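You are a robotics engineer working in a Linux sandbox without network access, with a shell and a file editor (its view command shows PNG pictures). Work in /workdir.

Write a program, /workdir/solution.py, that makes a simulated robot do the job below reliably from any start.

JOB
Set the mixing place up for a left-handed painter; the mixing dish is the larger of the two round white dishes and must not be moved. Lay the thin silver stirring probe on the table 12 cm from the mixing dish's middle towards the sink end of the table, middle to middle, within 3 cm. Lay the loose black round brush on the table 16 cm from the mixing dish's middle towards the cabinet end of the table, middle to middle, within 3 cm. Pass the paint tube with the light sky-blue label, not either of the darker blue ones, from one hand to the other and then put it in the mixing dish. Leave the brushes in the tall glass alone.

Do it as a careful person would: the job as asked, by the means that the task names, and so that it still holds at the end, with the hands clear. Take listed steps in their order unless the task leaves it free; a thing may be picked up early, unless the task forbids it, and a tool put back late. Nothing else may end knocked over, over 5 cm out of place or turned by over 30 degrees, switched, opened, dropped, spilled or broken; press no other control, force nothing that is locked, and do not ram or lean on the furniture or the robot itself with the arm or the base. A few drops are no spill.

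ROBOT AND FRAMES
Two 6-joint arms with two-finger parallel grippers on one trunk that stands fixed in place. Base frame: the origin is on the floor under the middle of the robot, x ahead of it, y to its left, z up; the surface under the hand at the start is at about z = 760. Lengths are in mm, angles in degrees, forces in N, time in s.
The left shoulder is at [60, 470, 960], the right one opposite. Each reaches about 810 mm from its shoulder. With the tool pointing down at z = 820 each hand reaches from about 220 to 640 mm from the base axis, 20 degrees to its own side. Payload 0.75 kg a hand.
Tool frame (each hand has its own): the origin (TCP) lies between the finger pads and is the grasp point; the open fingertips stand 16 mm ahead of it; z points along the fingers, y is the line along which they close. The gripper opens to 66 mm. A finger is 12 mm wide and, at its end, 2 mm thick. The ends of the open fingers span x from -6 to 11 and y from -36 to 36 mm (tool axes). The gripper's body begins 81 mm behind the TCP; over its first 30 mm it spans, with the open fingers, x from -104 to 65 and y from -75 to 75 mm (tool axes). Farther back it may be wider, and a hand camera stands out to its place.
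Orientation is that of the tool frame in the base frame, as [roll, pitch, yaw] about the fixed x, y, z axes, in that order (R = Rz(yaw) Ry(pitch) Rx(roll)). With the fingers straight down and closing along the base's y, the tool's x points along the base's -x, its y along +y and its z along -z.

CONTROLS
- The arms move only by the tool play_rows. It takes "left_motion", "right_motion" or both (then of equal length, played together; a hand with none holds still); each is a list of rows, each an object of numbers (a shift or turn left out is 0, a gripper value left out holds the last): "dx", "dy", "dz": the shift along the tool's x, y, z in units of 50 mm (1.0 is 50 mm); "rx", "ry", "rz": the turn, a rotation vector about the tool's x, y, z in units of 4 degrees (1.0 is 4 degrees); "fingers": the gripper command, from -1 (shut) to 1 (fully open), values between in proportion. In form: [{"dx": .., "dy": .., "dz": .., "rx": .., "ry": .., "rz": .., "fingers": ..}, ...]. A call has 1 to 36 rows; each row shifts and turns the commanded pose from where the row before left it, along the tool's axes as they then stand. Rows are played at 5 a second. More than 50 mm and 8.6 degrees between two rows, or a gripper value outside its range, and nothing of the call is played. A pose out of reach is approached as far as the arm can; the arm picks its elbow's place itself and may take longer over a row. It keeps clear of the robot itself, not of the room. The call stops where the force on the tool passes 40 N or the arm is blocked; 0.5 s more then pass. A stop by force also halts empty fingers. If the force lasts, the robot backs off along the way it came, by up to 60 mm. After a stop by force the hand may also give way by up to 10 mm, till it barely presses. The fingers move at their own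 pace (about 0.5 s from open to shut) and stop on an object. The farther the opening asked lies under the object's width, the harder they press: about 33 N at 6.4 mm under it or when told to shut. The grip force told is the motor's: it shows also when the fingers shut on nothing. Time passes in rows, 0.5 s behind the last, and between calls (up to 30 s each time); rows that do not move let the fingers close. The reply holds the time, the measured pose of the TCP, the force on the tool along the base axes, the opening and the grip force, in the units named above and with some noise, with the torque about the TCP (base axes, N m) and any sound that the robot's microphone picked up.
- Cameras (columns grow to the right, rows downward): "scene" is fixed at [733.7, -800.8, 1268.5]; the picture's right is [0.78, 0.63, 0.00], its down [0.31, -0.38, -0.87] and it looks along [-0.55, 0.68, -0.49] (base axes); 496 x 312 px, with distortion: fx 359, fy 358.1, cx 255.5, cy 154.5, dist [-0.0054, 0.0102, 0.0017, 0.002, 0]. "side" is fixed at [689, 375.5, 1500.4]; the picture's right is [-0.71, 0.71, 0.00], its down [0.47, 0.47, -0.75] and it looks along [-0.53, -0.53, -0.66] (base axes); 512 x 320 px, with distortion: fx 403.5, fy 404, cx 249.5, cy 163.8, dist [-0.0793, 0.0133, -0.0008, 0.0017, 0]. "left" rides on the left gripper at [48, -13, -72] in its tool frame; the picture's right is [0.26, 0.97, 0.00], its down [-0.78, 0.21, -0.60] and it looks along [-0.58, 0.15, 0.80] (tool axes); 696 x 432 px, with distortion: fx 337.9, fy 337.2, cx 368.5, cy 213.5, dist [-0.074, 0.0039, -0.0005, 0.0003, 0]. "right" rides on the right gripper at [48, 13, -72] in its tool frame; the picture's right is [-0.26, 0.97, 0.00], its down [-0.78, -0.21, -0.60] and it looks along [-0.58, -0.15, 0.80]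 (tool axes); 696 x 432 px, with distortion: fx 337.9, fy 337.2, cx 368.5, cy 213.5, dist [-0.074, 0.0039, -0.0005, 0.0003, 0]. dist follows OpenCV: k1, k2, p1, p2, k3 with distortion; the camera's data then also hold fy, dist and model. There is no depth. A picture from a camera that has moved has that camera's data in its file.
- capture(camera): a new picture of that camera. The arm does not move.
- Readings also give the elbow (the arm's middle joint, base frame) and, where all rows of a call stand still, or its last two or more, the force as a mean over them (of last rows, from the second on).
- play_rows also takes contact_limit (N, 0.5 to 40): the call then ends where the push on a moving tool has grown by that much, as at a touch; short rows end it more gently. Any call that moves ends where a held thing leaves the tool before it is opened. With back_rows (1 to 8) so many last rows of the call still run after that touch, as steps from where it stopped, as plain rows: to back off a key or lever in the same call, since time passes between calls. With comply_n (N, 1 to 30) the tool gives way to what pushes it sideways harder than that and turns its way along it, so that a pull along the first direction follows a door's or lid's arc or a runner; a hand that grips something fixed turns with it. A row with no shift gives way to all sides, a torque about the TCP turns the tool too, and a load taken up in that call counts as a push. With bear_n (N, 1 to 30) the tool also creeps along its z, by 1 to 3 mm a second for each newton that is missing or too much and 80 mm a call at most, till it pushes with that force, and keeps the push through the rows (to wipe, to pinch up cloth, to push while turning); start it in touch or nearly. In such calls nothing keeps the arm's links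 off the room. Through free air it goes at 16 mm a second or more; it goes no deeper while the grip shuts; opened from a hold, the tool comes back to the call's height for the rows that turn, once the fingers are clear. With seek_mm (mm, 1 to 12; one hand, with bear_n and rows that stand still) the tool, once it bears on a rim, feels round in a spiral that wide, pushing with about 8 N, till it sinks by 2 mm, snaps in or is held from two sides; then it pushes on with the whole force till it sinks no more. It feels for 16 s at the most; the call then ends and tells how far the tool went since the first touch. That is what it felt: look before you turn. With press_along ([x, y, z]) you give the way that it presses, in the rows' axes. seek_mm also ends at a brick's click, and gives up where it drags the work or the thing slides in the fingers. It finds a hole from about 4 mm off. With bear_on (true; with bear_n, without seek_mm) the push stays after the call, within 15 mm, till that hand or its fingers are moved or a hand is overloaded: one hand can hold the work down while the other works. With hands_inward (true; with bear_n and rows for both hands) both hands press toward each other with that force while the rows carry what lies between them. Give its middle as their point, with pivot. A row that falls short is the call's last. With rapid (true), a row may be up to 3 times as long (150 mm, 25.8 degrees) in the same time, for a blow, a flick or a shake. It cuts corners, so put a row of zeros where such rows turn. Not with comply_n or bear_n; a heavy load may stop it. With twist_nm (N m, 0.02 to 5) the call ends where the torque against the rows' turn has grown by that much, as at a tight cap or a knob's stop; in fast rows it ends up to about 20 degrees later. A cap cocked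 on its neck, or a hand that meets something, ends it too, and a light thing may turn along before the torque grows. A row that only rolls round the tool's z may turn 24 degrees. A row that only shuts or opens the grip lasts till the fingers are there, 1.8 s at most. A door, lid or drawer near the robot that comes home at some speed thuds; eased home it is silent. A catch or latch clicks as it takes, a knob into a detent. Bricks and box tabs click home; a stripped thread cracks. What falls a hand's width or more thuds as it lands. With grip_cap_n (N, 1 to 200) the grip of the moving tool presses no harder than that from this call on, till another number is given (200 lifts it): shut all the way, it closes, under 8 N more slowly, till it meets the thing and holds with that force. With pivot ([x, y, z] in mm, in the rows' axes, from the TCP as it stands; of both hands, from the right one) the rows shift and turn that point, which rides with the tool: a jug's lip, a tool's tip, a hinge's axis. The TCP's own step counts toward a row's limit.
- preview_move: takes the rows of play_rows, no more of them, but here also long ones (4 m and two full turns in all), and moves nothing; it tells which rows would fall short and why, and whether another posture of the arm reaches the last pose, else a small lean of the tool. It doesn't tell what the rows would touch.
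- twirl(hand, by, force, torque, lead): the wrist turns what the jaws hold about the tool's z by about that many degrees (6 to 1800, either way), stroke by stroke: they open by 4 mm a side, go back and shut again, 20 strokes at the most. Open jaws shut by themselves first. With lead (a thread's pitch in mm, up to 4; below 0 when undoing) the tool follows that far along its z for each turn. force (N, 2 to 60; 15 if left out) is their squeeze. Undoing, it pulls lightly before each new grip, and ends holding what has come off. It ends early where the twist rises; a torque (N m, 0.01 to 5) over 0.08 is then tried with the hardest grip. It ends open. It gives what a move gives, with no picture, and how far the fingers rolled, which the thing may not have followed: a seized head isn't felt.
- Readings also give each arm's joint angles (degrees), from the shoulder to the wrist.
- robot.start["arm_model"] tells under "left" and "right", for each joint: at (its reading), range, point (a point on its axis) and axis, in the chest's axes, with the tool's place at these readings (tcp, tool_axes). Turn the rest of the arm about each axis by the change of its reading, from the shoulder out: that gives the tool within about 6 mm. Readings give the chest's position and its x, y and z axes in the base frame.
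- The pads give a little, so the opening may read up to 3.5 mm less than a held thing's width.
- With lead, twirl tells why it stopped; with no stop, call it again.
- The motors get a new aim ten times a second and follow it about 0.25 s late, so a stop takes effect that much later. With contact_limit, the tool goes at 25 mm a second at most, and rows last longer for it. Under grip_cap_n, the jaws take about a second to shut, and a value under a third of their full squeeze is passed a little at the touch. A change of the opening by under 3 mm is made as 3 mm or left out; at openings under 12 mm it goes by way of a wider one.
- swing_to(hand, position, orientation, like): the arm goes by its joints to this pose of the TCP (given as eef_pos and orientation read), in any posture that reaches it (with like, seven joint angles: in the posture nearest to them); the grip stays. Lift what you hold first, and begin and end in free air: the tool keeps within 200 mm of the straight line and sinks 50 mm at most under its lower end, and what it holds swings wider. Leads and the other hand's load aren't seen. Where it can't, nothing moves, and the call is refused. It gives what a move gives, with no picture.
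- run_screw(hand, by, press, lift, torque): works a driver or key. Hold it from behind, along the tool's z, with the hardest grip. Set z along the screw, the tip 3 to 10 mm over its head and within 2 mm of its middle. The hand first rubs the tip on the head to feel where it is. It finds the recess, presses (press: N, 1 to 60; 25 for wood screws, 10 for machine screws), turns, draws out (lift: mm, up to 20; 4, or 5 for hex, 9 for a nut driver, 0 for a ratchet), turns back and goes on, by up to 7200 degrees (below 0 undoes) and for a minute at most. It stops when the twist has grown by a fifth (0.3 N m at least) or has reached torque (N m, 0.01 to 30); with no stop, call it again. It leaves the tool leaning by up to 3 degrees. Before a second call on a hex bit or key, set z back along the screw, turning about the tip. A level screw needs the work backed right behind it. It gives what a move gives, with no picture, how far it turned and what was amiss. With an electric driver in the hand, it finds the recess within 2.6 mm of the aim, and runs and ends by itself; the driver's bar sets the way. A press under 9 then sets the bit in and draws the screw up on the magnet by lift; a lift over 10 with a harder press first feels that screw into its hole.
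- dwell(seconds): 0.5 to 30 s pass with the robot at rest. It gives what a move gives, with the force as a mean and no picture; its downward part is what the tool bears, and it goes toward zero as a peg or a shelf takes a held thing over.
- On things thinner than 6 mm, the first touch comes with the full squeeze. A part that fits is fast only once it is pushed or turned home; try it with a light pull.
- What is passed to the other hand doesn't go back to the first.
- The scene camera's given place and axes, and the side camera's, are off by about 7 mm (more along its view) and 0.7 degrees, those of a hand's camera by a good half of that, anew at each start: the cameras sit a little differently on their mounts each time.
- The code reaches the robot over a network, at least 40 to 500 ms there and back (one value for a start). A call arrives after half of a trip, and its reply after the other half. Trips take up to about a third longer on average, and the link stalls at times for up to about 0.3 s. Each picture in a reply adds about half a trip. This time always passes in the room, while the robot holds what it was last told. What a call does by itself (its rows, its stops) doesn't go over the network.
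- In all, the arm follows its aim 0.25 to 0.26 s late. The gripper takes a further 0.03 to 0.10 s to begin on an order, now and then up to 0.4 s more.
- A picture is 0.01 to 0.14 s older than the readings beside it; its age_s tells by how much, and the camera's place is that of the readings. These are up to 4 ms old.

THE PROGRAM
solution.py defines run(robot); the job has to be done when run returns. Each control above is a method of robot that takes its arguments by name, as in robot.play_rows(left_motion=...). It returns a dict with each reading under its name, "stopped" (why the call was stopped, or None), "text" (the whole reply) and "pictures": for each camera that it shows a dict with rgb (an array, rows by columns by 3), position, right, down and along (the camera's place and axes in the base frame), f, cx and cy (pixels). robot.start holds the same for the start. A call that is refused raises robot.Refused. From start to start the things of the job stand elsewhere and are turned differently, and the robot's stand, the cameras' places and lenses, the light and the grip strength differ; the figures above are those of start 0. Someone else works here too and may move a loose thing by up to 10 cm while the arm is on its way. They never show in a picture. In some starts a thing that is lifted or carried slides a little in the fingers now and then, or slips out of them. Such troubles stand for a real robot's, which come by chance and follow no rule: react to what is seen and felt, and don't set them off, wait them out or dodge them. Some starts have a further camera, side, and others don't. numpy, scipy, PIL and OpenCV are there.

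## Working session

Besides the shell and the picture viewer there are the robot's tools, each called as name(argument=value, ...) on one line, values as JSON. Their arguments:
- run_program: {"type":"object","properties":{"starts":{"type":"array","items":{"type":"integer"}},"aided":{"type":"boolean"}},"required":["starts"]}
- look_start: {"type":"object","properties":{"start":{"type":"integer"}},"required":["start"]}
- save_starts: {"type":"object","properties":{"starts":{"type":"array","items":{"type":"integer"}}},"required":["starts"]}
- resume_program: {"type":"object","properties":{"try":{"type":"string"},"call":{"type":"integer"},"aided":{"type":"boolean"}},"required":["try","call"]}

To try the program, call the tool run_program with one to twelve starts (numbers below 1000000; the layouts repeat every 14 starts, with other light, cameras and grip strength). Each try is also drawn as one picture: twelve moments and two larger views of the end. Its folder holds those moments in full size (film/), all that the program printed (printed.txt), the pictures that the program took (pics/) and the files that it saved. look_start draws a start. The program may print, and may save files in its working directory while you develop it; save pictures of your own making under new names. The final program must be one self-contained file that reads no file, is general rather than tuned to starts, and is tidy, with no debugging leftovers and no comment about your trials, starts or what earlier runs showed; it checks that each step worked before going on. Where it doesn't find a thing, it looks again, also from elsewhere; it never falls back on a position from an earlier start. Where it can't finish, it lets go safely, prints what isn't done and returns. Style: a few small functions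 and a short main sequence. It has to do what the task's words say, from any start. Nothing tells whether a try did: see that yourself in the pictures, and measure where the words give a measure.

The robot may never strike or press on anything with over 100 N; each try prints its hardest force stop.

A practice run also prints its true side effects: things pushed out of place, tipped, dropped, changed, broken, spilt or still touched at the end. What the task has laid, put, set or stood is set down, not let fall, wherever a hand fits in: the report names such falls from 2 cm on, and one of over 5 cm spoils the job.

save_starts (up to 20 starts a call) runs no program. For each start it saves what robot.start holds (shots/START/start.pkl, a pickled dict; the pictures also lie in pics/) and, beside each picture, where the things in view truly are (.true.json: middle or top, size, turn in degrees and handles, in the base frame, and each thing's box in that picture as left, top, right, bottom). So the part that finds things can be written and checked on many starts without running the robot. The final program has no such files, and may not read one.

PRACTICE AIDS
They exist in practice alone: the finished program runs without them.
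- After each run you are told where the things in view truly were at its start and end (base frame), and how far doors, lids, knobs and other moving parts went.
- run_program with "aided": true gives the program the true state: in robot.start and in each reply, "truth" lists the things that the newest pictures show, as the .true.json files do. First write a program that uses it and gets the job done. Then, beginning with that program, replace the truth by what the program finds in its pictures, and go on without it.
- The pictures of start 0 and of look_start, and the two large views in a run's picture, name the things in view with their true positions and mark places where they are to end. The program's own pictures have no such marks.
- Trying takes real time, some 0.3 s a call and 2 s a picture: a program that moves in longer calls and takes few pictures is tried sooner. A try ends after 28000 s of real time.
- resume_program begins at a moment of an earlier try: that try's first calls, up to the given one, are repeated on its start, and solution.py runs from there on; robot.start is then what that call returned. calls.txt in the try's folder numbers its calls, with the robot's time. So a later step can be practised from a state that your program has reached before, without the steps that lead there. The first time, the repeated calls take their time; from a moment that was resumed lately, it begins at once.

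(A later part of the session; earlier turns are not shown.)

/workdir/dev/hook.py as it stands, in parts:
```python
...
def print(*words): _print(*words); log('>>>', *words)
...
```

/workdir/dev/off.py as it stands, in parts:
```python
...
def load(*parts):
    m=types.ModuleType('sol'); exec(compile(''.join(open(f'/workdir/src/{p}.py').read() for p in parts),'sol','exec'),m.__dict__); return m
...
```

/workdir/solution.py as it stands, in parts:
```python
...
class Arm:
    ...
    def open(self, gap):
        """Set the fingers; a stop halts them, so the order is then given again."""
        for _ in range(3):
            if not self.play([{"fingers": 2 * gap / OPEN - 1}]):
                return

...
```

View /workdir/view/ab.png

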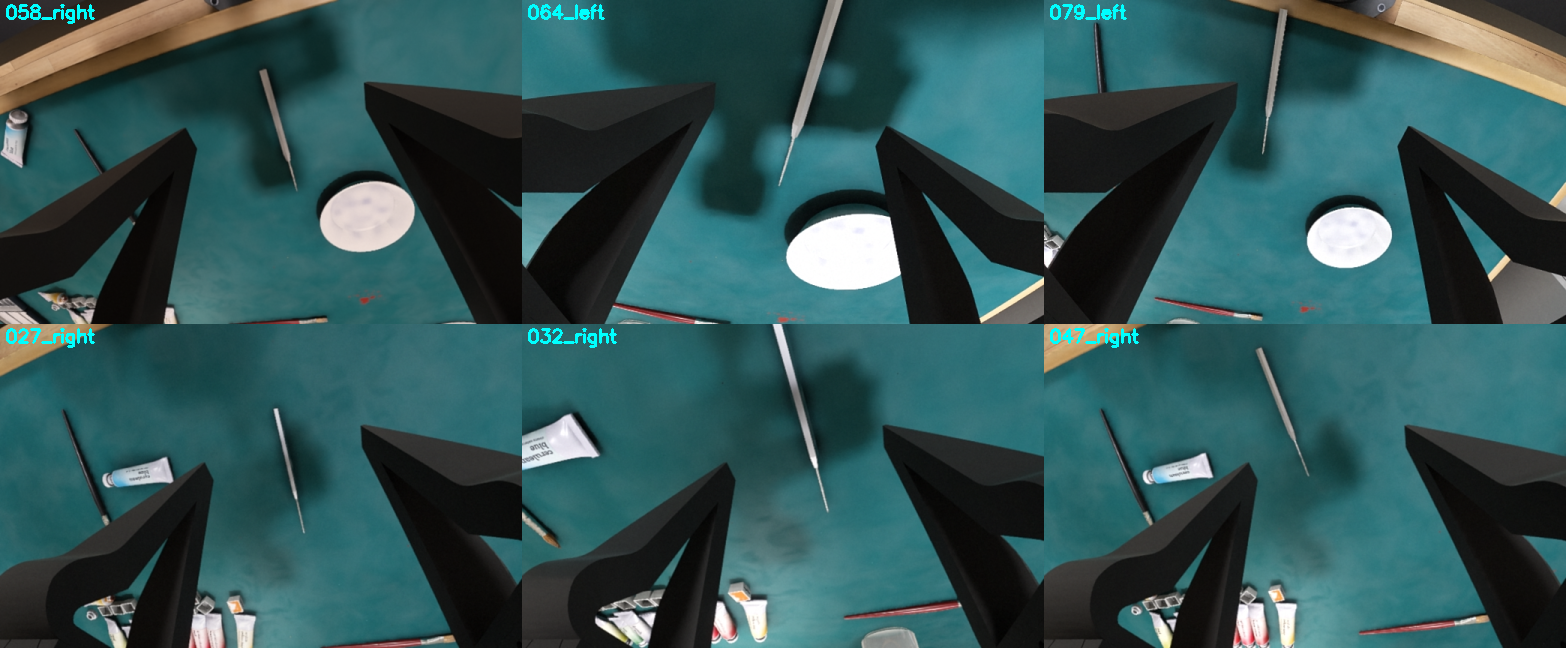

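run_program(starts=[402,412,413,414,415,416,417,418,419,420,421,422], aided=false)

```text
start 402: the program ran to its end; ended at 226 s after 156 calls; force stops 0; side effects: none; picture: runs/027_start402/film.png
truly, at the start (base frame, mm): stirring probe middle [335.0, -187.0, 764.0], turned 0.0 degrees; painting table middle [600.0, -500.0, 380.0], turned -90.0 degrees; round brush middle [335.0, -280.0, 764.0], turned 0.0 degrees; cerulean blue tube middle [228.0, -332.0, 768.0], turned 47.0 degrees; mixing dish middle [315.0, 18.0, 773.0], turned -90.0 degrees; cerulean blue tube cap middle [201.0, -307.0, 770.0], turned 47.0 degrees; mister button middle [695.0, 190.0, 871.0], slid to -0.0 (shut 0.0, open 6.0); mister pump head middle [695.0, 190.0, 813.0], turned -90.0 degrees; sponge middle [570.0, 397.0, 926.0]; water mister middle [695.0, 190.0, 808.0], turned -90.0 degrees; arylide yellow deep half pan middle [567.0, -383.0, 765.0], turned 4.0 degrees; quinacridone gold half pan middle [548.0, -440.0, 765.0], turned 12.0 degrees; quinacridone burnt orange half pan middle [564.0, -425.0, 765.0], turned -56.0 degrees; quinacridone red half pan middle [566.0, -451.0, 765.0], turned -98.0 degrees; arylide yellow deep tube middle [624.0, -387.0, 768.0], turned -105.0 degrees; flat brush middle [666.0, -200.0, 764.0], turned 88.0 degrees
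truly, at the end (base frame, mm): stirring probe middle [313.0, 137.0, 763.0], turned -1.0 degrees; painting table middle [600.0, -500.0, 380.0], turned -90.0 degrees; round brush middle [313.0, -142.0, 764.0], turned 45.0 degrees; cerulean blue tube middle [316.0, 15.0, 776.0], turned -153.0 degrees; mixing dish middle [315.0, 18.0, 773.0], turned -90.0 degrees; sponge middle [570.0, 397.0, 926.0]; cerulean blue tube cap middle [300.0, 48.0, 773.0], turned -153.0 degrees; arylide yellow deep half pan middle [567.0, -383.0, 765.0], turned 4.0 degrees; quinacridone gold half pan middle [548.0, -440.0, 765.0], turned 12.0 degrees; quinacridone burnt orange half pan middle [564.0, -425.0, 765.0], turned -56.0 degrees; quinacridone red half pan middle [566.0, -451.0, 765.0], turned -98.0 degrees; arylide yellow deep tube middle [624.0, -387.0, 768.0], turned -105.0 degrees
truly, parts that move: mister button slides from 0 (shut) to 6 (open) mm: -0 at the start, -0 to -0 on the way, -0 at the end; fan speed dial turns from 0 (shut) to 120 (open) degrees: 0 at the start, 0 to 0 on the way, 0 at the end; fan vanes turns from 0 (shut) to 180 (open) degrees: 0 at the start, 0 to 0 on the way, 0 at the end
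The mixing place is set up.

start 412: the program ran to its end; ended at 231 s after 158 calls; force stops 0; side effects: none; picture: runs/027_start412/film.png
truly, at the start (base frame, mm): stirring probe middle [379.0, -201.0, 764.0], turned 0.0 degrees; painting table middle [600.0, -500.0, 380.0], turned -90.0 degrees; round brush middle [363.0, -330.0, 764.0], turned 0.0 degrees; cerulean blue tube middle [451.0, -257.0, 768.0], turned -112.0 degrees; mixing dish middle [365.0, 30.0, 773.0], turned -90.0 degrees; cerulean blue tube cap middle [485.0, -271.0, 770.0], turned -112.0 degrees; mister button middle [695.0, 190.0, 871.0], slid to -0.0 (shut 0.0, open 6.0); mister pump head middle [695.0, 190.0, 813.0], turned -90.0 degrees; sponge middle [570.0, 397.0, 926.0]; arylide yellow deep half pan middle [567.0, -383.0, 765.0], turned 4.0 degrees; water mister middle [695.0, 190.0, 808.0], turned -90.0 degrees; quinacridone gold half pan middle [548.0, -440.0, 765.0], turned 12.0 degrees; quinacridone burnt orange half pan middle [564.0, -425.0, 765.0], turned -55.0 degrees; quinacridone red half pan middle [566.0, -450.0, 765.0], turned -98.0 degrees; naphthol red half pan middle [558.0, -470.0, 765.0], turned -92.0 degrees; arylide yellow deep tube middle [624.0, -386.0, 768.0], turned -105.0 degrees
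truly, at the end (base frame, mm): stirring probe middle [364.0, 166.0, 763.0], turned -17.0 degrees; painting table middle [600.0, -500.0, 380.0], turned -90.0 degrees; round brush middle [363.0, -132.0, 764.0], turned 0.0 degrees; cerulean blue tube middle [368.0, 24.0, 776.0], turned -146.0 degrees; mixing dish middle [368.0, 28.0, 773.0], turned -92.0 degrees; sponge middle [570.0, 397.0, 926.0]; cerulean blue tube cap middle [347.0, 54.0, 773.0], turned -146.0 degrees; arylide yellow deep half pan middle [567.0, -383.0, 765.0], turned 4.0 degrees; quinacridone gold half pan middle [548.0, -440.0, 765.0], turned 12.0 degrees; quinacridone burnt orange half pan middle [564.0, -425.0, 765.0], turned -55.0 degrees; quinacridone red half pan middle [566.0, -450.0, 765.0], turned -98.0 degrees; mister button middle [695.0, 190.0, 871.0], slid to -0.0 (shut 0.0, open 6.0); naphthol red half pan middle [558.0, -470.0, 765.0], turned -92.0 degrees; mister pump head middle [695.0, 190.0, 813.0], turned -90.0 degrees; alizarin crimson half pan middle [558.0, -491.0, 765.0], turned -91.0 degrees; arylide yellow deep tube middle [624.0, -386.0, 768.0], turned -105.0 degrees
truly, parts that move: mister button slides from 0 (shut) to 6 (open) mm: -0 at the start, -0 to -0 on the way, -0 at the end; fan speed dial turns from 0 (shut) to 120 (open) degrees: 0 at the start, 0 to 0 on the way, 0 at the end; fan vanes turns from 0 (shut) to 180 (open) degrees: 0 at the start, 0 to 0 on the way, 0 at the end
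The mixing place is set up.

start 413: the program ran to its end; ended at 280 s after 168 calls; force stops 0; side effects: none; picture: runs/027_start413/film.png
truly, at the start (base frame, mm): stirring probe middle [475.0, -252.0, 764.0], turned 0.0 degrees; painting table middle [650.0, -550.0, 380.0], turned -90.0 degrees; round brush middle [355.0, -450.0, 764.0], turned 0.0 degrees; cerulean blue tube middle [259.0, -382.0, 768.0], turned 79.0 degrees; mixing dish middle [464.0, -80.0, 773.0], turned -90.0 degrees; cerulean blue tube cap middle [223.0, -375.0, 770.0], turned 79.0 degrees; quinacridone gold half pan middle [598.0, -490.0, 765.0], turned 12.0 degrees; arylide yellow deep half pan middle [617.0, -433.0, 765.0], turned 4.0 degrees; quinacridone burnt orange half pan middle [614.0, -475.0, 765.0], turned -55.0 degrees; quinacridone red half pan middle [616.0, -500.0, 765.0], turned -98.0 degrees; naphthol red half pan middle [608.0, -520.0, 765.0], turned -92.0 degrees; alizarin crimson half pan middle [608.0, -541.0, 765.0], turned -91.0 degrees; ultramarine blue half pan middle [607.0, -568.0, 765.0], turned -84.0 degrees
truly, at the end (base frame, mm): stirring probe middle [461.0, 41.0, 763.0], turned 0.0 degrees; painting table middle [650.0, -550.0, 380.0], turned -90.0 degrees; round brush middle [464.0, -241.0, 764.0], turned 1.0 degrees; cerulean blue tube middle [462.0, -77.0, 776.0], turned -150.0 degrees; mixing dish middle [463.0, -79.0, 773.0], turned -90.0 degrees; sponge middle [620.0, 347.0, 926.0]; arylide yellow deep half pan middle [617.0, -433.0, 765.0], turned 4.0 degrees; quinacridone gold half pan middle [598.0, -490.0, 765.0], turned 12.0 degrees; quinacridone burnt orange half pan middle [614.0, -475.0, 765.0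], turned -55.0 degrees; quinacridone red half pan middle [616.0, -500.0, 765.0], turned -98.0 degrees; naphthol red half pan middle [608.0, -520.0, 765.0], turned -92.0 degrees; arylide yellow deep tube middle [674.0, -436.0, 768.0], turned -105.0 degrees; alizarin crimson half pan middle [608.0, -541.0, 765.0], turned -91.0 degrees; quinacridone burnt orange tube middle [667.0, -478.0, 768.0], turned -97.0 degrees; quinacridone red tube middle [664.0, -500.0, 768.0], turned -97.0 degrees; ultramarine blue half pan middle [607.0, -568.0, 765.0], turned -84.0 degrees
truly, parts that move: mister button slides from 0 (shut) to 6 (open) mm: -0 at the start, -0 to -0 on the way, -0 at the end
stirring probe: the stirring probe is no longer where it was
The mixing place is set up.

start 414: the program ran to its end; ended at 242 s after 155 calls; force stops 0; side effects: none; picture: runs/027_start414/film.png
truly, at the start (base frame, mm): stirring probe middle [464.0, -165.0, 764.0], turned 0.0 degrees; painting table middle [600.0, -500.0, 380.0], turned -90.0 degrees; round brush middle [455.0, -315.0, 764.0], turned 0.0 degrees; cerulean blue tube middle [325.0, -292.0, 768.0], turned -155.0 degrees; mixing dish middle [374.0, 24.0, 773.0], turned -90.0 degrees; arylide yellow deep half pan middle [567.0, -383.0, 765.0], turned 4.0 degrees; quinacridone gold half pan middle [548.0, -440.0, 765.0], turned 12.0 degrees; quinacridone burnt orange half pan middle [564.0, -425.0, 765.0], turned -56.0 degrees; cerulean blue tube cap middle [341.0, -325.0, 770.0], turned -155.0 degrees; quinacridone red half pan middle [566.0, -451.0, 765.0], turned -98.0 degrees; naphthol red half pan middle [558.0, -470.0, 765.0], turned -92.0 degrees; arylide yellow deep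 tube middle [624.0, -387.0, 768.0], turned -105.0 degrees; alizarin crimson half pan middle [558.0, -491.0, 765.0], turned -91.0 degrees; quinacridone burnt orange tube middle [617.0, -428.0, 768.0], turned -97.0 degrees; quinacridone red tube middle [614.0, -450.0, 768.0], turned -97.0 degrees; naphthol red tube middle [612.0, -473.0, 768.0], turned -96.0 degrees
truly, at the end (base frame, mm): stirring probe middle [376.0, 142.0, 763.0], turned 0.0 degrees; painting table middle [600.0, -500.0, 380.0], turned -90.0 degrees; round brush middle [372.0, -136.0, 764.0], turned -1.0 degrees; cerulean blue tube middle [376.0, 21.0, 776.0], turned -144.0 degrees; mixing dish middle [374.0, 24.0, 773.0], turned -90.0 degrees; sponge middle [570.0, 397.0, 926.0]; cerulean blue tube cap middle [355.0, 51.0, 773.0], turned -144.0 degrees; arylide yellow deep half pan middle [567.0, -383.0, 765.0], turned 4.0 degrees; quinacridone gold half pan middle [548.0, -440.0, 765.0], turned 12.0 degrees; quinacridone burnt orange half pan middle [564.0, -425.0, 765.0], turned -56.0 degrees; quinacridone red half pan middle [566.0, -451.0, 765.0], turned -98.0 degrees; naphthol red half pan middle [558.0, -470.0, 765.0], turned -92.0 degrees; mister button middle [695.0, 190.0, 871.0], slid to -0.0 (shut 0.0, open 6.0); mister pump head middle [695.0, 190.0, 813.0], turned -90.0 degrees; arylide yellow deep tube middle [624.0, -387.0, 768.0], turned -105.0 degrees; quinacridone burnt orange tube middle [617.0, -428.0, 768.0], turned -97.0 degrees
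truly, parts that move: mister button slides from 0 (shut) to 6 (open) mm: -0 at the start, -0 to -0 on the way, -0 at the end
The mixing place is set up.

start 415: the program ran to its end; ended at 257 s after 165 calls; force stops 0; side effects: none; picture: runs/027_start415/film.png
truly, at the start (base frame, mm): stirring probe middle [471.0, -238.0, 764.0], turned 0.0 degrees; painting table middle [600.0, -500.0, 380.0], turned -90.0 degrees; round brush middle [423.0, -471.0, 764.0], turned 0.0 degrees; cerulean blue tube middle [228.0, -363.0, 768.0], turned 123.0 degrees; mixing dish middle [371.0, -80.0, 773.0], turned -90.0 degrees; cerulean blue tube cap middle [197.0, -383.0, 770.0], turned 123.0 degrees; quinacridone gold half pan middle [548.0, -440.0, 765.0], turned 12.0 degrees; quinacridone burnt orange half pan middle [564.0, -425.0, 765.0], turned -55.0 degrees; arylide yellow deep half pan middle [567.0, -383.0, 765.0], turned 4.0 degrees; naphthol red half pan middle [558.0, -470.0, 765.0], turned -92.0 degrees; quinacridone red half pan middle [566.0, -450.0, 765.0], turned -98.0 degrees; alizarin crimson half pan middle [558.0, -491.0, 765.0], turned -91.0 degrees; ultramarine blue half pan middle [557.0, -518.0, 765.0], turned -84.0 degrees; french ultramarine half pan middle [553.0, -542.0, 765.0], turned -84.0 degrees; quinacridone gold tube middle [534.0, -594.0, 766.0], turned 3.0 degrees
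truly, at the end (base frame, mm): stirring probe middle [370.0, 41.0, 763.0], turned 1.0 degrees; painting table middle [600.0, -500.0, 380.0], turned -90.0 degrees; round brush middle [372.0, -242.0, 764.0], turned 0.0 degrees; cerulean blue tube middle [374.0, -82.0, 776.0], turned -149.0 degrees; mixing dish middle [371.0, -80.0, 773.0], turned -90.0 degrees; quinacridone gold half pan middle [548.0, -440.0, 765.0], turned 12.0 degrees; arylide yellow deep half pan middle [567.0, -383.0, 765.0], turned 4.0 degrees; sponge middle [570.0, 397.0, 926.0]; quinacridone burnt orange half pan middle [564.0, -425.0, 765.0], turned -55.0 degrees; quinacridone red half pan middle [566.0, -450.0, 765.0], turned -98.0 degrees; naphthol red half pan middle [558.0, -470.0, 765.0], turned -92.0 degrees; alizarin crimson half pan middle [558.0, -491.0, 765.0], turned -91.0 degrees; ultramarine blue half pan middle [557.0, -518.0, 765.0], turned -84.0 degrees; arylide yellow deep tube middle [624.0, -386.0, 768.0], turned -105.0 degrees; french ultramarine half pan middle [553.0, -542.0, 765.0], turned -84.0 degrees; quinacridone burnt orange tube middle [617.0, -428.0, 768.0], turned -97.0 degrees
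truly, parts that move: mister button slides from 0 (shut) to 6 (open) mm: -0 at the start, -0 to -0 on the way, -0 at the end; fan speed dial turns from 0 (shut) to 120 (open) degrees: 0 at the start, 0 to 0 on the way, 0 at the end
stirring probe: the stirring probe is no longer where it was
The mixing place is set up.

start 416: the program ran to its end; ended at 225 s after 159 calls; force stops 0; side effects: none; picture: runs/027_start416/film.png
truly, at the start (base frame, mm): stirring probe middle [335.0, -187.0, 764.0], turned 0.0 degrees; painting table middle [600.0, -500.0, 380.0], turned -90.0 degrees; round brush middle [335.0, -280.0, 764.0], turned 0.0 degrees; cerulean blue tube middle [228.0, -332.0, 768.0], turned 47.0 degrees; mixing dish middle [315.0, 18.0, 773.0], turned -90.0 degrees; cerulean blue tube cap middle [201.0, -307.0, 770.0], turned 47.0 degrees; arylide yellow deep half pan middle [567.0, -383.0, 765.0], turned 4.0 degrees; quinacridone gold half pan middle [548.0, -440.0, 765.0], turned 12.0 degrees; quinacridone burnt orange half pan middle [564.0, -425.0, 765.0], turned -56.0 degrees; quinacridone red half pan middle [566.0, -451.0, 765.0], turned -98.0 degrees; naphthol red half pan middle [558.0, -470.0, 765.0], turned -92.0 degrees; alizarin crimson half pan middle [558.0, -491.0, 765.0], turned -91.0 degrees; arylide yellow deep tube middle [624.0, -387.0, 768.0], turned -105.0 degrees; quinacridone burnt orange tube middle [617.0, -428.0, 768.0], turned -97.0 degrees; quinacridone red tube middle [614.0, -450.0, 768.0], turned -97.0 degrees; ultramarine blue half pan middle [557.0, -518.0, 765.0], turned -84.0 degrees
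truly, at the end (base frame, mm): stirring probe middle [314.0, 139.0, 763.0], turned 0.0 degrees; painting table middle [600.0, -500.0, 380.0], turned -90.0 degrees; round brush middle [313.0, -144.0, 764.0], turned 45.0 degrees; cerulean blue tube middle [316.0, 15.0, 777.0], turned -152.0 degrees; mixing dish middle [315.0, 18.0, 773.0], turned -90.0 degrees; sponge middle [570.0, 397.0, 926.0]; cerulean blue tube cap middle [298.0, 48.0, 774.0], turned -152.0 degrees; arylide yellow deep half pan middle [567.0, -383.0, 765.0], turned 4.0 degrees; quinacridone gold half pan middle [548.0, -440.0, 765.0], turned 12.0 degrees; quinacridone burnt orange half pan middle [564.0, -425.0, 765.0], turned -56.0 degrees; quinacridone red half pan middle [566.0, -451.0, 765.0], turned -98.0 degrees; naphthol red half pan middle [558.0, -470.0, 765.0], turned -92.0 degrees; alizarin crimson half pan middle [558.0, -491.0, 765.0], turned -91.0 degrees; ultramarine blue half pan middle [557.0, -518.0, 765.0], turned -84.0 degrees; arylide yellow deep tube middle [624.0, -387.0, 768.0], turned -105.0 degrees
truly, parts that move: mister button slides from 0 (shut) to 6 (open) mm: -0 at the start, -0 to -0 on the way, -0 at the end; fan speed dial turns from 0 (shut) to 120 (open) degrees: 0 at the start, 0 to 0 on the way, 0 at the end
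The mixing place is set up.

start 417: the program ran to its end; ended at 336 s after 186 calls; force stops 0; side effects: none; picture: runs/027_start417/film.png
truly, at the start (base frame, mm): stirring probe middle [443.0, -167.0, 764.0], turned 0.0 degrees; painting table middle [600.0, -400.0, 380.0], turned -90.0 degrees; round brush middle [350.0, -217.0, 764.0], turned 0.0 degrees; cerulean blue tube middle [249.0, -298.0, 768.0], turned 35.0 degrees; mixing dish middle [435.0, 69.0, 773.0], turned -90.0 degrees; cerulean blue tube cap middle [227.0, -268.0, 770.0], turned 35.0 degrees; arylide yellow deep half pan middle [567.0, -283.0, 765.0], turned 4.0 degrees; quinacridone gold half pan middle [548.0, -340.0, 765.0], turned 12.0 degrees; quinacridone burnt orange half pan middle [564.0, -325.0, 765.0], turned -56.0 degrees
truly, at the end (base frame, mm): stirring probe middle [434.0, 190.0, 763.0], turned 0.0 degrees; painting table middle [600.0, -400.0, 380.0], turned -90.0 degrees; round brush middle [435.0, -95.0, 764.0], turned 0.0 degrees; cerulean blue tube middle [437.0, 66.0, 776.0], turned -135.0 degrees; mixing dish middle [435.0, 69.0, 773.0], turned -90.0 degrees; sponge middle [570.0, 497.0, 926.0]; cerulean blue tube cap middle [411.0, 92.0, 773.0], turned -135.0 degrees; mister button middle [695.0, 290.0, 871.0], slid to -0.0 (shut 0.0, open 6.0); mister pump head middle [695.0, 290.0, 813.0], turned -90.0 degrees; quinacridone gold half pan middle [548.0, -340.0, 765.0], turned 12.0 degrees; quinacridone burnt orange half pan middle [564.0, -325.0, 765.0], turned -56.0 degrees; arylide yellow deep half pan middle [567.0, -283.0, 765.0], turned 4.0 degrees; naphthol red half pan middle [558.0, -370.0, 765.0], turned -92.0 degrees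; quinacridone red half pan middle [566.0, -351.0, 765.0], turned -98.0 degrees; alizarin crimson half pan middle [558.0, -391.0, 765.0], turned -91.0 degrees; water mister middle [695.0, 290.0, 808.0], turned -90.0 degrees
truly, parts that move: mister button slides from 0 (shut) to 6 (open) mm: -0 at the start, -0 to -0 on the way, -0 at the end; palette tin lid turns from 0 (shut) to 182 (open) degrees: 182 at the start, 182 to 182 on the way, 182 at the end
stirring probe: the stirring probe is no longer where it was
stirring probe: the fingers missed the stirring probe
The mixing place is set up.

start 418: the program ran to its end; ended at 241 s after 160 calls; force stops 0; side effects: none; picture: runs/027_start418/film.png
truly, at the start (base frame, mm): stirring probe middle [422.0, -149.0, 764.0], turned 0.0 degrees; painting table middle [600.0, -450.0, 380.0], turned -90.0 degrees; round brush middle [315.0, -251.0, 764.0], turned 0.0 degrees; cerulean blue tube middle [287.0, -193.0, 768.0], turned 157.0 degrees; mixing dish middle [418.0, 53.0, 773.0], turned -90.0 degrees; cerulean blue tube cap middle [272.0, -228.0, 770.0], turned 157.0 degrees; arylide yellow deep half pan middle [567.0, -333.0, 765.0], turned 4.0 degrees; quinacridone gold half pan middle [548.0, -390.0, 765.0], turned 12.0 degrees; quinacridone burnt orange half pan middle [564.0, -375.0, 765.0], turned -56.0 degrees
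truly, at the end (base frame, mm): stirring probe middle [418.0, 171.0, 763.0], turned 1.0 degrees; painting table middle [600.0, -450.0, 380.0], turned -90.0 degrees; round brush middle [415.0, -110.0, 764.0], turned 0.0 degrees; cerulean blue tube middle [422.0, 51.0, 777.0], turned -138.0 degrees; mixing dish middle [418.0, 53.0, 773.0], turned -90.0 degrees; sponge middle [570.0, 447.0, 926.0]; cerulean blue tube cap middle [397.0, 79.0, 774.0], turned -138.0 degrees; mister button middle [695.0, 240.0, 871.0], slid to -0.0 (shut 0.0, open 6.0); arylide yellow deep half pan middle [567.0, -333.0, 765.0], turned 4.0 degrees; quinacridone gold half pan middle [548.0, -390.0, 765.0], turned 12.0 degrees; quinacridone burnt orange half pan middle [564.0, -375.0, 765.0], turned -56.0 degrees; mister pump head middle [695.0, 240.0, 813.0], turned -90.0 degrees; quinacridone red half pan middle [566.0, -401.0, 765.0], turned -98.0 degrees; naphthol red half pan middle [558.0, -420.0, 765.0], turned -92.0 degrees; alizarin crimson half pan middle [558.0, -441.0, 765.0], turned -91.0 degrees; water mister middle [695.0, 240.0, 808.0], turned -90.0 degrees
truly, parts that move: mister button slides from 0 (shut) to 6 (open) mm: -0 at the start, -0 to -0 on the way, -0 at the end
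The mixing place is set up.

start 419: the program ran to its end; ended at 243 s after 160 calls; force stops 0; side effects: none; picture: runs/027_start419/film.png
truly, at the start (base frame, mm): stirring probe middle [397.0, -260.0, 764.0], turned 0.0 degrees; painting table middle [650.0, -500.0, 380.0], turned -90.0 degrees; round brush middle [330.0, -523.0, 764.0], turned 0.0 degrees; cerulean blue tube middle [484.0, -254.0, 768.0], turned -14.0 degrees; mixing dish middle [468.0, -2.0, 773.0], turned -90.0 degrees; quinacridone gold half pan middle [598.0, -440.0, 765.0], turned 12.0 degrees; cerulean blue tube cap middle [493.0, -218.0, 770.0], turned -14.0 degrees; quinacridone burnt orange half pan middle [614.0, -425.0, 765.0], turned -56.0 degrees; arylide yellow deep half pan middle [617.0, -383.0, 765.0], turned 4.0 degrees; naphthol red half pan middle [608.0, -470.0, 765.0], turned -92.0 degrees; quinacridone red half pan middle [616.0, -451.0, 765.0], turned -98.0 degrees; alizarin crimson half pan middle [608.0, -491.0, 765.0], turned -91.0 degrees; ultramarine blue half pan middle [607.0, -518.0, 765.0], turned -84.0 degrees; french ultramarine half pan middle [603.0, -542.0, 765.0], turned -84.0 degrees; quinacridone burnt orange tube middle [667.0, -428.0, 768.0], turned -97.0 degrees; quinacridone red tube middle [664.0, -450.0, 768.0], turned -97.0 degrees
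truly, at the end (base frame, mm): stirring probe middle [469.0, 120.0, 763.0], turned 179.0 degrees; painting table middle [650.0, -500.0, 380.0], turned -90.0 degrees; round brush middle [464.0, -166.0, 764.0], turned -1.0 degrees; cerulean blue tube middle [470.0, -5.0, 777.0], turned -139.0 degrees; mixing dish middle [468.0, -2.0, 773.0], turned -90.0 degrees; sponge middle [620.0, 397.0, 926.0]; arylide yellow deep half pan middle [617.0, -383.0, 765.0], turned 4.0 degrees; quinacridone gold half pan middle [598.0, -440.0, 765.0], turned 12.0 degrees; quinacridone burnt orange half pan middle [614.0, -425.0, 765.0], turned -56.0 degrees; quinacridone red half pan middle [616.0, -451.0, 765.0], turned -98.0 degrees; cerulean blue tube cap middle [445.0, 24.0, 775.0], turned -139.0 degrees; naphthol red half pan middle [608.0, -470.0, 765.0], turned -92.0 degrees; mister button middle [745.0, 190.0, 871.0], slid to -0.0 (shut 0.0, open 6.0); arylide yellow deep tube middle [674.0, -387.0, 768.0], turned -105.0 degrees; alizarin crimson half pan middle [608.0, -491.0, 765.0], turned -91.0 degrees; mister pump head middle [745.0, 190.0, 813.0], turned -90.0 degrees
truly, parts that move: mister button slides from 0 (shut) to 6 (open) mm: -0 at the start, -0 to -0 on the way, -0 at the end
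The mixing place is set up.

start 420: the program ran to its end; ended at 296 s after 177 calls; force stops 0; side effects: needle was dropped, not set down; stirring probe was let fall 7 cm into its place; picture: runs/027_start420/film.png
truly, at the start (base frame, mm): stirring probe middle [365.0, -151.0, 764.0], turned 0.0 degrees; painting table middle [600.0, -500.0, 380.0], turned -90.0 degrees; round brush middle [334.0, -480.0, 764.0], turned 0.0 degrees; cerulean blue tube middle [479.0, -298.0, 768.0], turned -102.0 degrees; mixing dish middle [326.0, -37.0, 773.0], turned -90.0 degrees; cerulean blue tube cap middle [515.0, -306.0, 770.0], turned -102.0 degrees; quinacridone gold half pan middle [548.0, -440.0, 765.0], turned 12.0 degrees; quinacridone burnt orange half pan middle [564.0, -425.0, 765.0], turned -56.0 degrees; naphthol red half pan middle [558.0, -470.0, 765.0], turned -92.0 degrees; arylide yellow deep half pan middle [567.0, -383.0, 765.0], turned 4.0 degrees; quinacridone red half pan middle [566.0, -451.0, 765.0], turned -98.0 degrees; alizarin crimson half pan middle [558.0, -491.0, 765.0], turned -91.0 degrees; ultramarine blue half pan middle [557.0, -518.0, 765.0], turned -84.0 degrees; french ultramarine half pan middle [553.0, -542.0, 765.0], turned -84.0 degrees; quinacridone gold tube middle [534.0, -594.0, 766.0], turned 3.0 degrees; sap green half pan middle [555.0, -562.0, 765.0], turned -92.0 degrees
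truly, at the end (base frame, mm): stirring probe middle [321.0, 83.0, 763.0], turned 1.0 degrees; painting table middle [600.0, -500.0, 380.0], turned -90.0 degrees; round brush middle [326.0, -199.0, 764.0], turned 16.0 degrees; cerulean blue tube middle [331.0, -45.0, 780.0], turned -152.0 degrees; mixing dish middle [326.0, -37.0, 773.0], turned -90.0 degrees; sponge middle [570.0, 397.0, 926.0]; arylide yellow deep half pan middle [567.0, -383.0, 765.0], turned 4.0 degrees; cerulean blue tube cap middle [313.0, -13.0, 773.0], turned -152.0 degrees; quinacridone gold half pan middle [548.0, -440.0, 765.0], turned 12.0 degrees; quinacridone burnt orange half pan middle [564.0, -425.0, 765.0], turned -56.0 degrees; quinacridone red half pan middle [566.0, -451.0, 765.0], turned -98.0 degrees; naphthol red half pan middle [558.0, -470.0, 765.0], turned -92.0 degrees; alizarin crimson half pan middle [558.0, -491.0, 765.0], turned -91.0 degrees; ultramarine blue half pan middle [557.0, -518.0, 765.0], turned -84.0 degrees; arylide yellow deep tube middle [624.0, -387.0, 768.0], turned -105.0 degrees; quinacridone burnt orange tube middle [617.0, -428.0, 768.0], turned -97.0 degrees
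truly, parts that move: mister button slides from 0 (shut) to 6 (open) mm: -0 at the start, -0 to -0 on the way, -0 at the end; fan speed dial turns from 0 (shut) to 120 (open) degrees: 0 at the start, 0 to 0 on the way, 0 at the end; fan vanes turns from 0 (shut) to 180 (open) degrees: 0 at the start, 0 to 0 on the way, 0 at the end
stirring probe: the left hand was stopped: stopped in row 8 (left hand): the held thing left the tool; the commanded pose is now the measured one
The mixing place is set up.

start 421: the program ran to its end; ended at 234 s after 162 calls; force stops 0; side effects: none; picture: runs/027_start421/film.png
truly, at the start (base frame, mm): stirring probe middle [423.0, -211.0, 764.0], turned 0.0 degrees; painting table middle [600.0, -450.0, 380.0], turned -90.0 degrees; round brush middle [431.0, -389.0, 764.0], turned 0.0 degrees; cerulean blue tube middle [406.0, -281.0, 768.0], turned 106.0 degrees; mixing dish middle [429.0, -56.0, 773.0], turned -90.0 degrees; cerulean blue tube cap middle [370.0, -292.0, 770.0], turned 106.0 degrees; quinacridone gold half pan middle [548.0, -390.0, 765.0], turned 12.0 degrees; quinacridone burnt orange half pan middle [564.0, -375.0, 765.0], turned -56.0 degrees; arylide yellow deep half pan middle [567.0, -333.0, 765.0], turned 4.0 degrees; naphthol red half pan middle [558.0, -420.0, 765.0], turned -92.0 degrees; quinacridone red half pan middle [566.0, -401.0, 765.0], turned -98.0 degrees; alizarin crimson half pan middle [558.0, -441.0, 765.0], turned -91.0 degrees; ultramarine blue half pan middle [557.0, -468.0, 765.0], turned -84.0 degrees; french ultramarine half pan middle [553.0, -492.0, 765.0], turned -84.0 degrees; quinacridone burnt orange tube middle [617.0, -378.0, 768.0],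 turned -97.0 degrees; quinacridone red tube middle [614.0, -400.0, 768.0], turned -97.0 degrees
truly, at the end (base frame, mm): stirring probe middle [428.0, 66.0, 763.0], turned 1.0 degrees; painting table middle [600.0, -450.0, 380.0], turned -90.0 degrees; round brush middle [429.0, -217.0, 764.0], turned 0.0 degrees; cerulean blue tube middle [430.0, -52.0, 777.0], turned -146.0 degrees; mixing dish middle [427.0, -53.0, 773.0], turned -89.0 degrees; quinacridone gold half pan middle [548.0, -390.0, 765.0], turned 12.0 degrees; arylide yellow deep half pan middle [567.0, -333.0, 765.0], turned 4.0 degrees; quinacridone burnt orange half pan middle [564.0, -375.0, 765.0], turned -56.0 degrees; sponge middle [570.0, 447.0, 926.0]; quinacridone red half pan middle [566.0, -401.0, 765.0], turned -98.0 degrees; naphthol red half pan middle [558.0, -420.0, 765.0], turned -92.0 degrees; alizarin crimson half pan middle [558.0, -441.0, 765.0], turned -91.0 degrees; ultramarine blue half pan middle [557.0, -468.0, 765.0], turned -84.0 degrees; quinacridone burnt orange tube middle [617.0, -378.0, 768.0], turned -97.0 degrees; arylide yellow deep tube middle [624.0, -337.0, 768.0], turned -105.0 degrees; quinacridone red tube middle [614.0, -400.0, 768.0], turned -97.0 degrees
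truly, parts that move: mister button slides from 0 (shut) to 6 (open) mm: -0 at the start, -0 to -0 on the way, -0 at the end
The mixing place is set up.

start 422: the program ran to its end; ended at 252 s after 155 calls; force stops 0; side effects: none; picture: runs/027_start422/film.png
truly, at the start (base frame, mm): stirring probe middle [506.0, -148.0, 764.0], turned 0.0 degrees; painting table middle [600.0, -500.0, 380.0], turned -90.0 degrees; round brush middle [384.0, -376.0, 764.0], turned 0.0 degrees; cerulean blue tube middle [390.0, -284.0, 768.0], turned -30.0 degrees; mixing dish middle [321.0, 8.0, 773.0], turned -90.0 degrees; cerulean blue tube cap middle [409.0, -252.0, 770.0], turned -30.0 degrees; mister button middle [695.0, 190.0, 871.0], slid to -0.0 (shut 0.0, open 6.0); mister pump head middle [695.0, 190.0, 813.0], turned -90.0 degrees; sponge middle [570.0, 397.0, 926.0]; water mister middle [695.0, 190.0, 808.0], turned -90.0 degrees; arylide yellow deep half pan middle [567.0, -383.0, 765.0], turned 4.0 degrees; quinacridone gold half pan middle [548.0, -440.0, 765.0], turned 12.0 degrees; quinacridone burnt orange half pan middle [564.0, -425.0, 765.0], turned -56.0 degrees
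truly, at the end (base frame, mm): stirring probe middle [321.0, 126.0, 763.0], turned -1.0 degrees; painting table middle [600.0, -500.0, 380.0], turned -90.0 degrees; round brush middle [319.0, -154.0, 764.0], turned -30.0 degrees; cerulean blue tube middle [323.0, 5.0, 776.0], turned -148.0 degrees; mixing dish middle [321.0, 8.0, 773.0], turned -90.0 degrees; sponge middle [570.0, 397.0, 926.0]; cerulean blue tube cap middle [304.0, 37.0, 774.0], turned -148.0 degrees; arylide yellow deep half pan middle [567.0, -383.0, 765.0], turned 4.0 degrees; quinacridone gold half pan middle [548.0, -440.0, 765.0], turned 12.0 degrees; quinacridone burnt orange half pan middle [564.0, -425.0, 765.0], turned -56.0 degrees; quinacridone red half pan middle [566.0, -451.0, 765.0], turned -98.0 degrees; naphthol red half pan middle [558.0, -470.0, 765.0], turned -92.0 degrees; alizarin crimson half pan middle [558.0, -491.0, 765.0], turned -91.0 degrees; ultramarine blue half pan middle [557.0, -518.0, 765.0], turned -84.0 degrees; arylide yellow deep tube middle [624.0, -387.0, 768.0], turned -105.0 degrees; quinacridone burnt orange tube middle [617.0, -428.0, 768.0], turned -97.0 degrees
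truly, parts that move: mister button slides from 0 (shut) to 6 (open) mm: -0 at the start, -0 to -0 on the way, -0 at the end; fan speed dial turns from 0 (shut) to 120 (open) degrees: 0 at the start, 0 to 0 on the way, 0 at the end
The mixing place is set up.
```

```bash
cd /workdir; cp solution.py /tmp/final_v2.py; cat dev/hook.py; python - <<'EOF'
import pickle,glob,numpy as np
from scipy.spatial.transform import Rotation as R
np.set_printoptions(precision=1,suppress=True,linewidth=200)
out=[]
for f in sorted(glob.glob('runs/02[0-3]*/calls.pkl')):
    C=pickle.load(open(f,'rb')); last=None
    for i,c in enumerate(C):
        n,k,r=c[:3]
        if n!='play_rows': continue
        h='left' if 'left_motion' in k else 'right'
        if last is not None and 1.5<last[h+'_finger_gap']<34 and last[h+'_finger_force']>10 and not r['stopped']:
            rot=R.from_euler('xyz',last[h+'_orientation'],degrees=True).as_matrix(); d=np.zeros(3)
            for x in k[h+'_motion']:
                d+=rot@np.array([x.get(a,0)*50 for a in('dx','dy','dz')]); rot=rot@R.from_rotvec([x.get(a,0)*4 for a in('rx','ry','rz')],degrees=True).as_matrix()
            m=np.array(r[h+'_eef_pos'])-last[h+'_eef_pos']
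            if np.hypot(*d[:2])>50 and r[h+'_eef_pos'][2]<880 and last[h+'_eef_pos'][2]<880:
                out.append((h=='left',np.hypot(*d[:2]),d[2],m[2]-d[2],last[h+'_eef_pos'][2]-776,r[h+'_eef_pos'][2]-776,last[h+'_finger_gap']))
        last=r
out=np.array(out); print(len(out))
for name,col in (('length',1),('dz asked',2),('dz miss',3),('start height',4),('end height',5)):
    print(name,np.percentile(out[:,col],[0,2,10,50,90,98,100]))
EOF
```

```text
# ---- dev hook
import pickle as _pickle, time as _time, traceback as _tb
np.set_printoptions(precision=1, suppress=True, linewidth=200)
class _Spy:
    def __init__(s, robot): s.r = robot; s.start = robot.start; s.Refused = robot.Refused; s.log = [robot.start]; s.last = robot.start; s.calls = []
    def capture(s, **k):
        c = s.r.capture(**k); c['last'] = {a: b for a, b in s.last.items() if a != 'pictures'}; s.log.append(c); return c
    def __getattr__(s, n):
        def f(**k):
            r = getattr(s.r, n)(**k)
            if 'left_eef_pos' in r: s.last = r
            s.calls.append((n, k, {a: b for a, b in r.items() if a != 'pictures'}, len(s.log)))
            return r
        return f
_lines = []
def log(*words): _lines.append(' '.join(str(round(float(w), 2) if isinstance(w, (float, np.floating)) else w) for w in words))
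_print = print
def print(*words): _print(*words); log('>>>', *words)
_run = run
def run(robot):
    spy = _Spy(robot); t = _time.process_time()
    try: _run(spy)
    except Exception: print(_tb.format_exc())
    print('cpu', round(_time.process_time() - t), 'pics', len(spy.log) - 1, 'calls', len(spy.calls), 't', spy.last['t'])
    open('log.txt', 'w').write('\n'.join(_lines) + '\n')
    _pickle.dump(spy.log, open('log.pkl', 'wb')); _pickle.dump(spy.calls, open('calls.pkl', 'wb'))
186
length [ 50.7  62.7 111.5 180.7 281.  382.5 403.7]
dz asked [-27.5 -25.6 -11.9   1.7   4.    5.6   7.2]
dz miss [-7.6 -6.6  1.6 10.4 19.  25.  27. ]
start height [ 66.1  67.2  69.   71.5  82.5  95.3 100.9]
end height [ 61.6  64.7  71.6  84.2  92.3  96.6 100.4]
```

View /workdir/runs/027_start420/film.png

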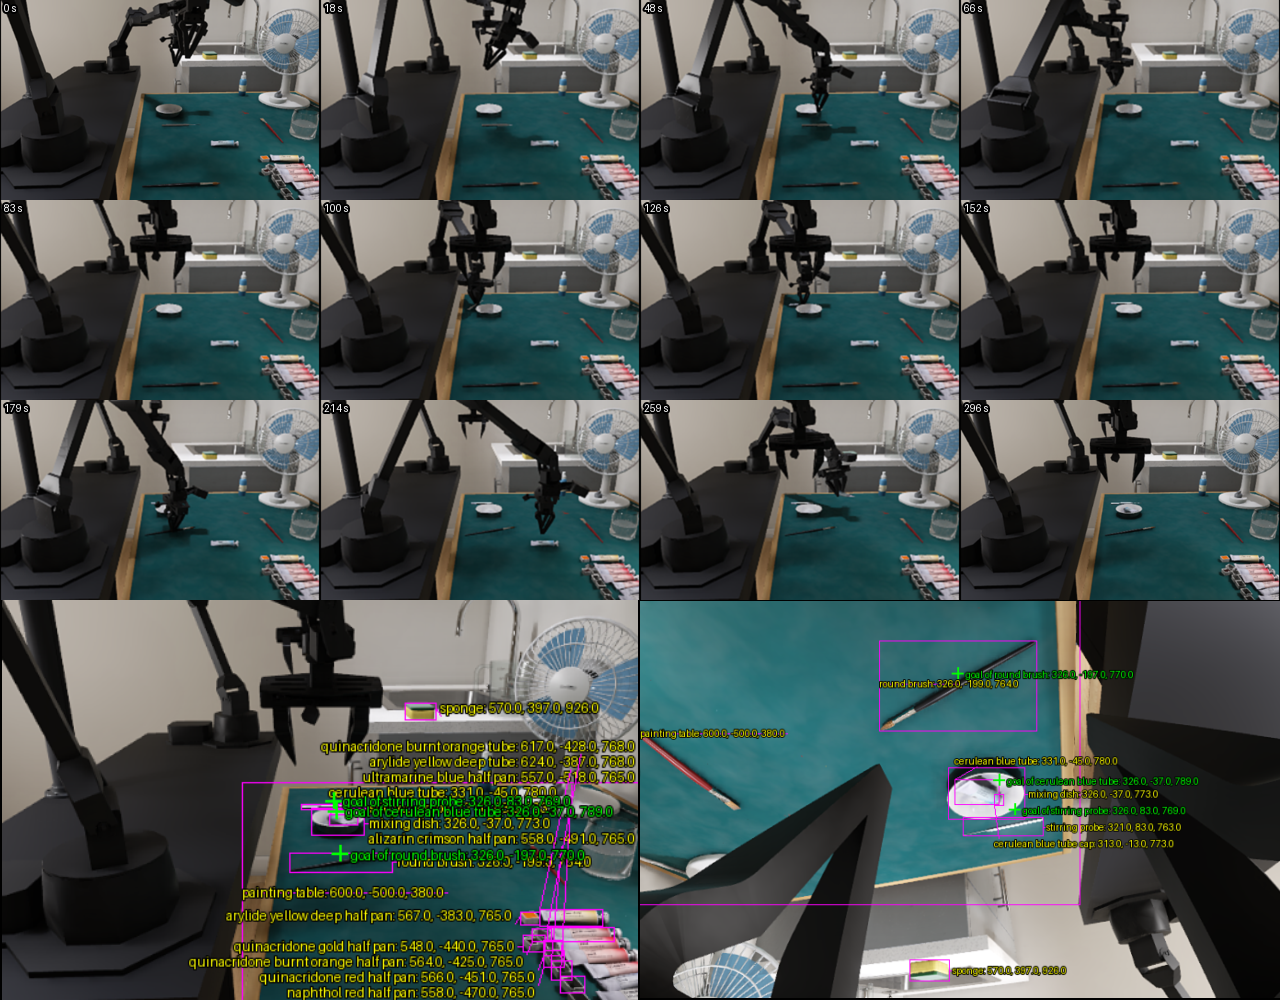

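```bash
cd /workdir; python - <<'EOF'
import pickle,glob,numpy as np
from scipy.spatial.transform import Rotation as R
np.set_printoptions(precision=1,suppress=True,linewidth=200)
out={}
for f in sorted(glob.glob('runs/019*/calls.pkl')+glob.glob('runs/02[0-3]*/calls.pkl')):
    C=pickle.load(open(f,'rb')); last=None; prev=None
    for i,c in enumerate(C):
        n,k,r=c[:3]
        if n!='play_rows': continue
        h='left' if 'left_motion' in k else 'right'
        if last is not None and 1.5<last[h+'_finger_gap']<34 and last[h+'_finger_force']>10 and not r['stopped']:
            rot=R.from_euler('xyz',last[h+'_orientation'],degrees=True).as_matrix(); d=np.zeros(3)
            for x in k[h+'_motion']:
                d+=rot@np.array([x.get(a,0)*50 for a in('dx','dy','dz')]); rot=rot@R.from_rotvec([x.get(a,0)*4 for a in('rx','ry','rz')],degrees=True).as_matrix()
            m=np.array(r[h+'_eef_pos'])-last[h+'_eef_pos']
            if np.hypot(*d[:2])>50 and r[h+'_eef_pos'][2]<880 and last[h+'_eef_pos'][2]<880:
                kind='tube' if last[h+'_finger_gap']>12 else 'brush' if r[h+'_eef_pos'][1]<-90 and last[h+'_eef_pos'][1]<-200 and h=='right' and last[h+'_finger_gap']>6.05 else 'probe'
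                out.setdefault((h,kind),[]).append((np.hypot(*d[:2]),d[2],m[2]-d[2],np.hypot(*(m-d)[:2])))
        last=r
for k,v in out.items():
    v=np.array(v); print(k,len(v),'len',np.percentile(v[:,0],[0,50,100]),'asked',np.percentile(v[:,1],[0,50,100]),'miss',np.percentile(v[:,2],[0,10,50,90,100]),'xy',np.percentile(v[:,3],[50,100]))
EOF
ls runs/027_start412/pics | grep png | tr '\n' ' '; ls runs/027_start412/film; echo;  ls runs/027_start420/pics | grep png | tr '\n' ' '
```

```text
('right', 'probe') 58 len [ 91.1 225.2 390. ] asked [-4.7  2.1  5.1] miss [ 4.1 13.7 17.2 19.3 19.9] xy [5.3 7.8]
('left', 'probe') 56 len [ 50.7 179.4 224.8] asked [-2.5  2.3  7.2] miss [ 0.6  3.8  6.8 24.6 27. ] xy [4.7 8.4]
('right', 'brush') 56 len [112.4 213.3 403.7] asked [-3.   2.9  6.6] miss [-5.   7.2 11.7 16.1 18.6] xy [5.4 8. ]
('left', 'tube') 56 len [ 92.7 130.6 183.8] asked [-27.5 -10.2   6.6] miss [-7.6 -6.3  1.9 16.3 25. ] xy [3.6 7.2]
('right', 'tube') 1 len [135.7 135.7 135.7] asked [-11.4 -11.4 -11.4] miss [16.9 16.9 16.9 16.9 16.9] xy [5. 5.]
000_left.png 000_right.png 000_scene.png 000_side.png 002_left.png 004_left.png 006_left.png 009_left.png 013_right.png 015_right.png 017_right.png 020_right.png 022_right.png 025_right.png 030_right.png 043_left.png 055_right.png 061_left.png 075_right.png 089_left.png 093_right.png 098_right.png 110_left.png 123_left.png 127_right.png 129_right.png 134_right.png 147_right.png 149_left.png 151_left.png 164_left.png 169_right.png 179_left.png 182_right.png 186_left.png 00_0s.png
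01_17s.png
02_42s.png
03_60s.png
04_77s.png
05_93s.png
06_105s.png
07_124s.png
08_148s.png
09_180s.png
10_200s.png
11_231s.png

000_left.png 000_right.png 000_scene.png 000_side.png 002_left.png 004_left.png 007_left.png 009_left.png 013_right.png 015_right.png 018_right.png 020_right.png 023_right.png 027_right.png 033_right.png 048_left.png 062_left.png 067_left.png 083_left.png 089_left.png 102_right.png 113_left.png 117_right.png 121_right.png 133_left.png 147_left.png 151_right.png 153_right.png 158_right.png 171_right.png 173_left.png 175_left.png 188_left.png 192_right.png 203_left.png 207_right.png 209_right.png 
```

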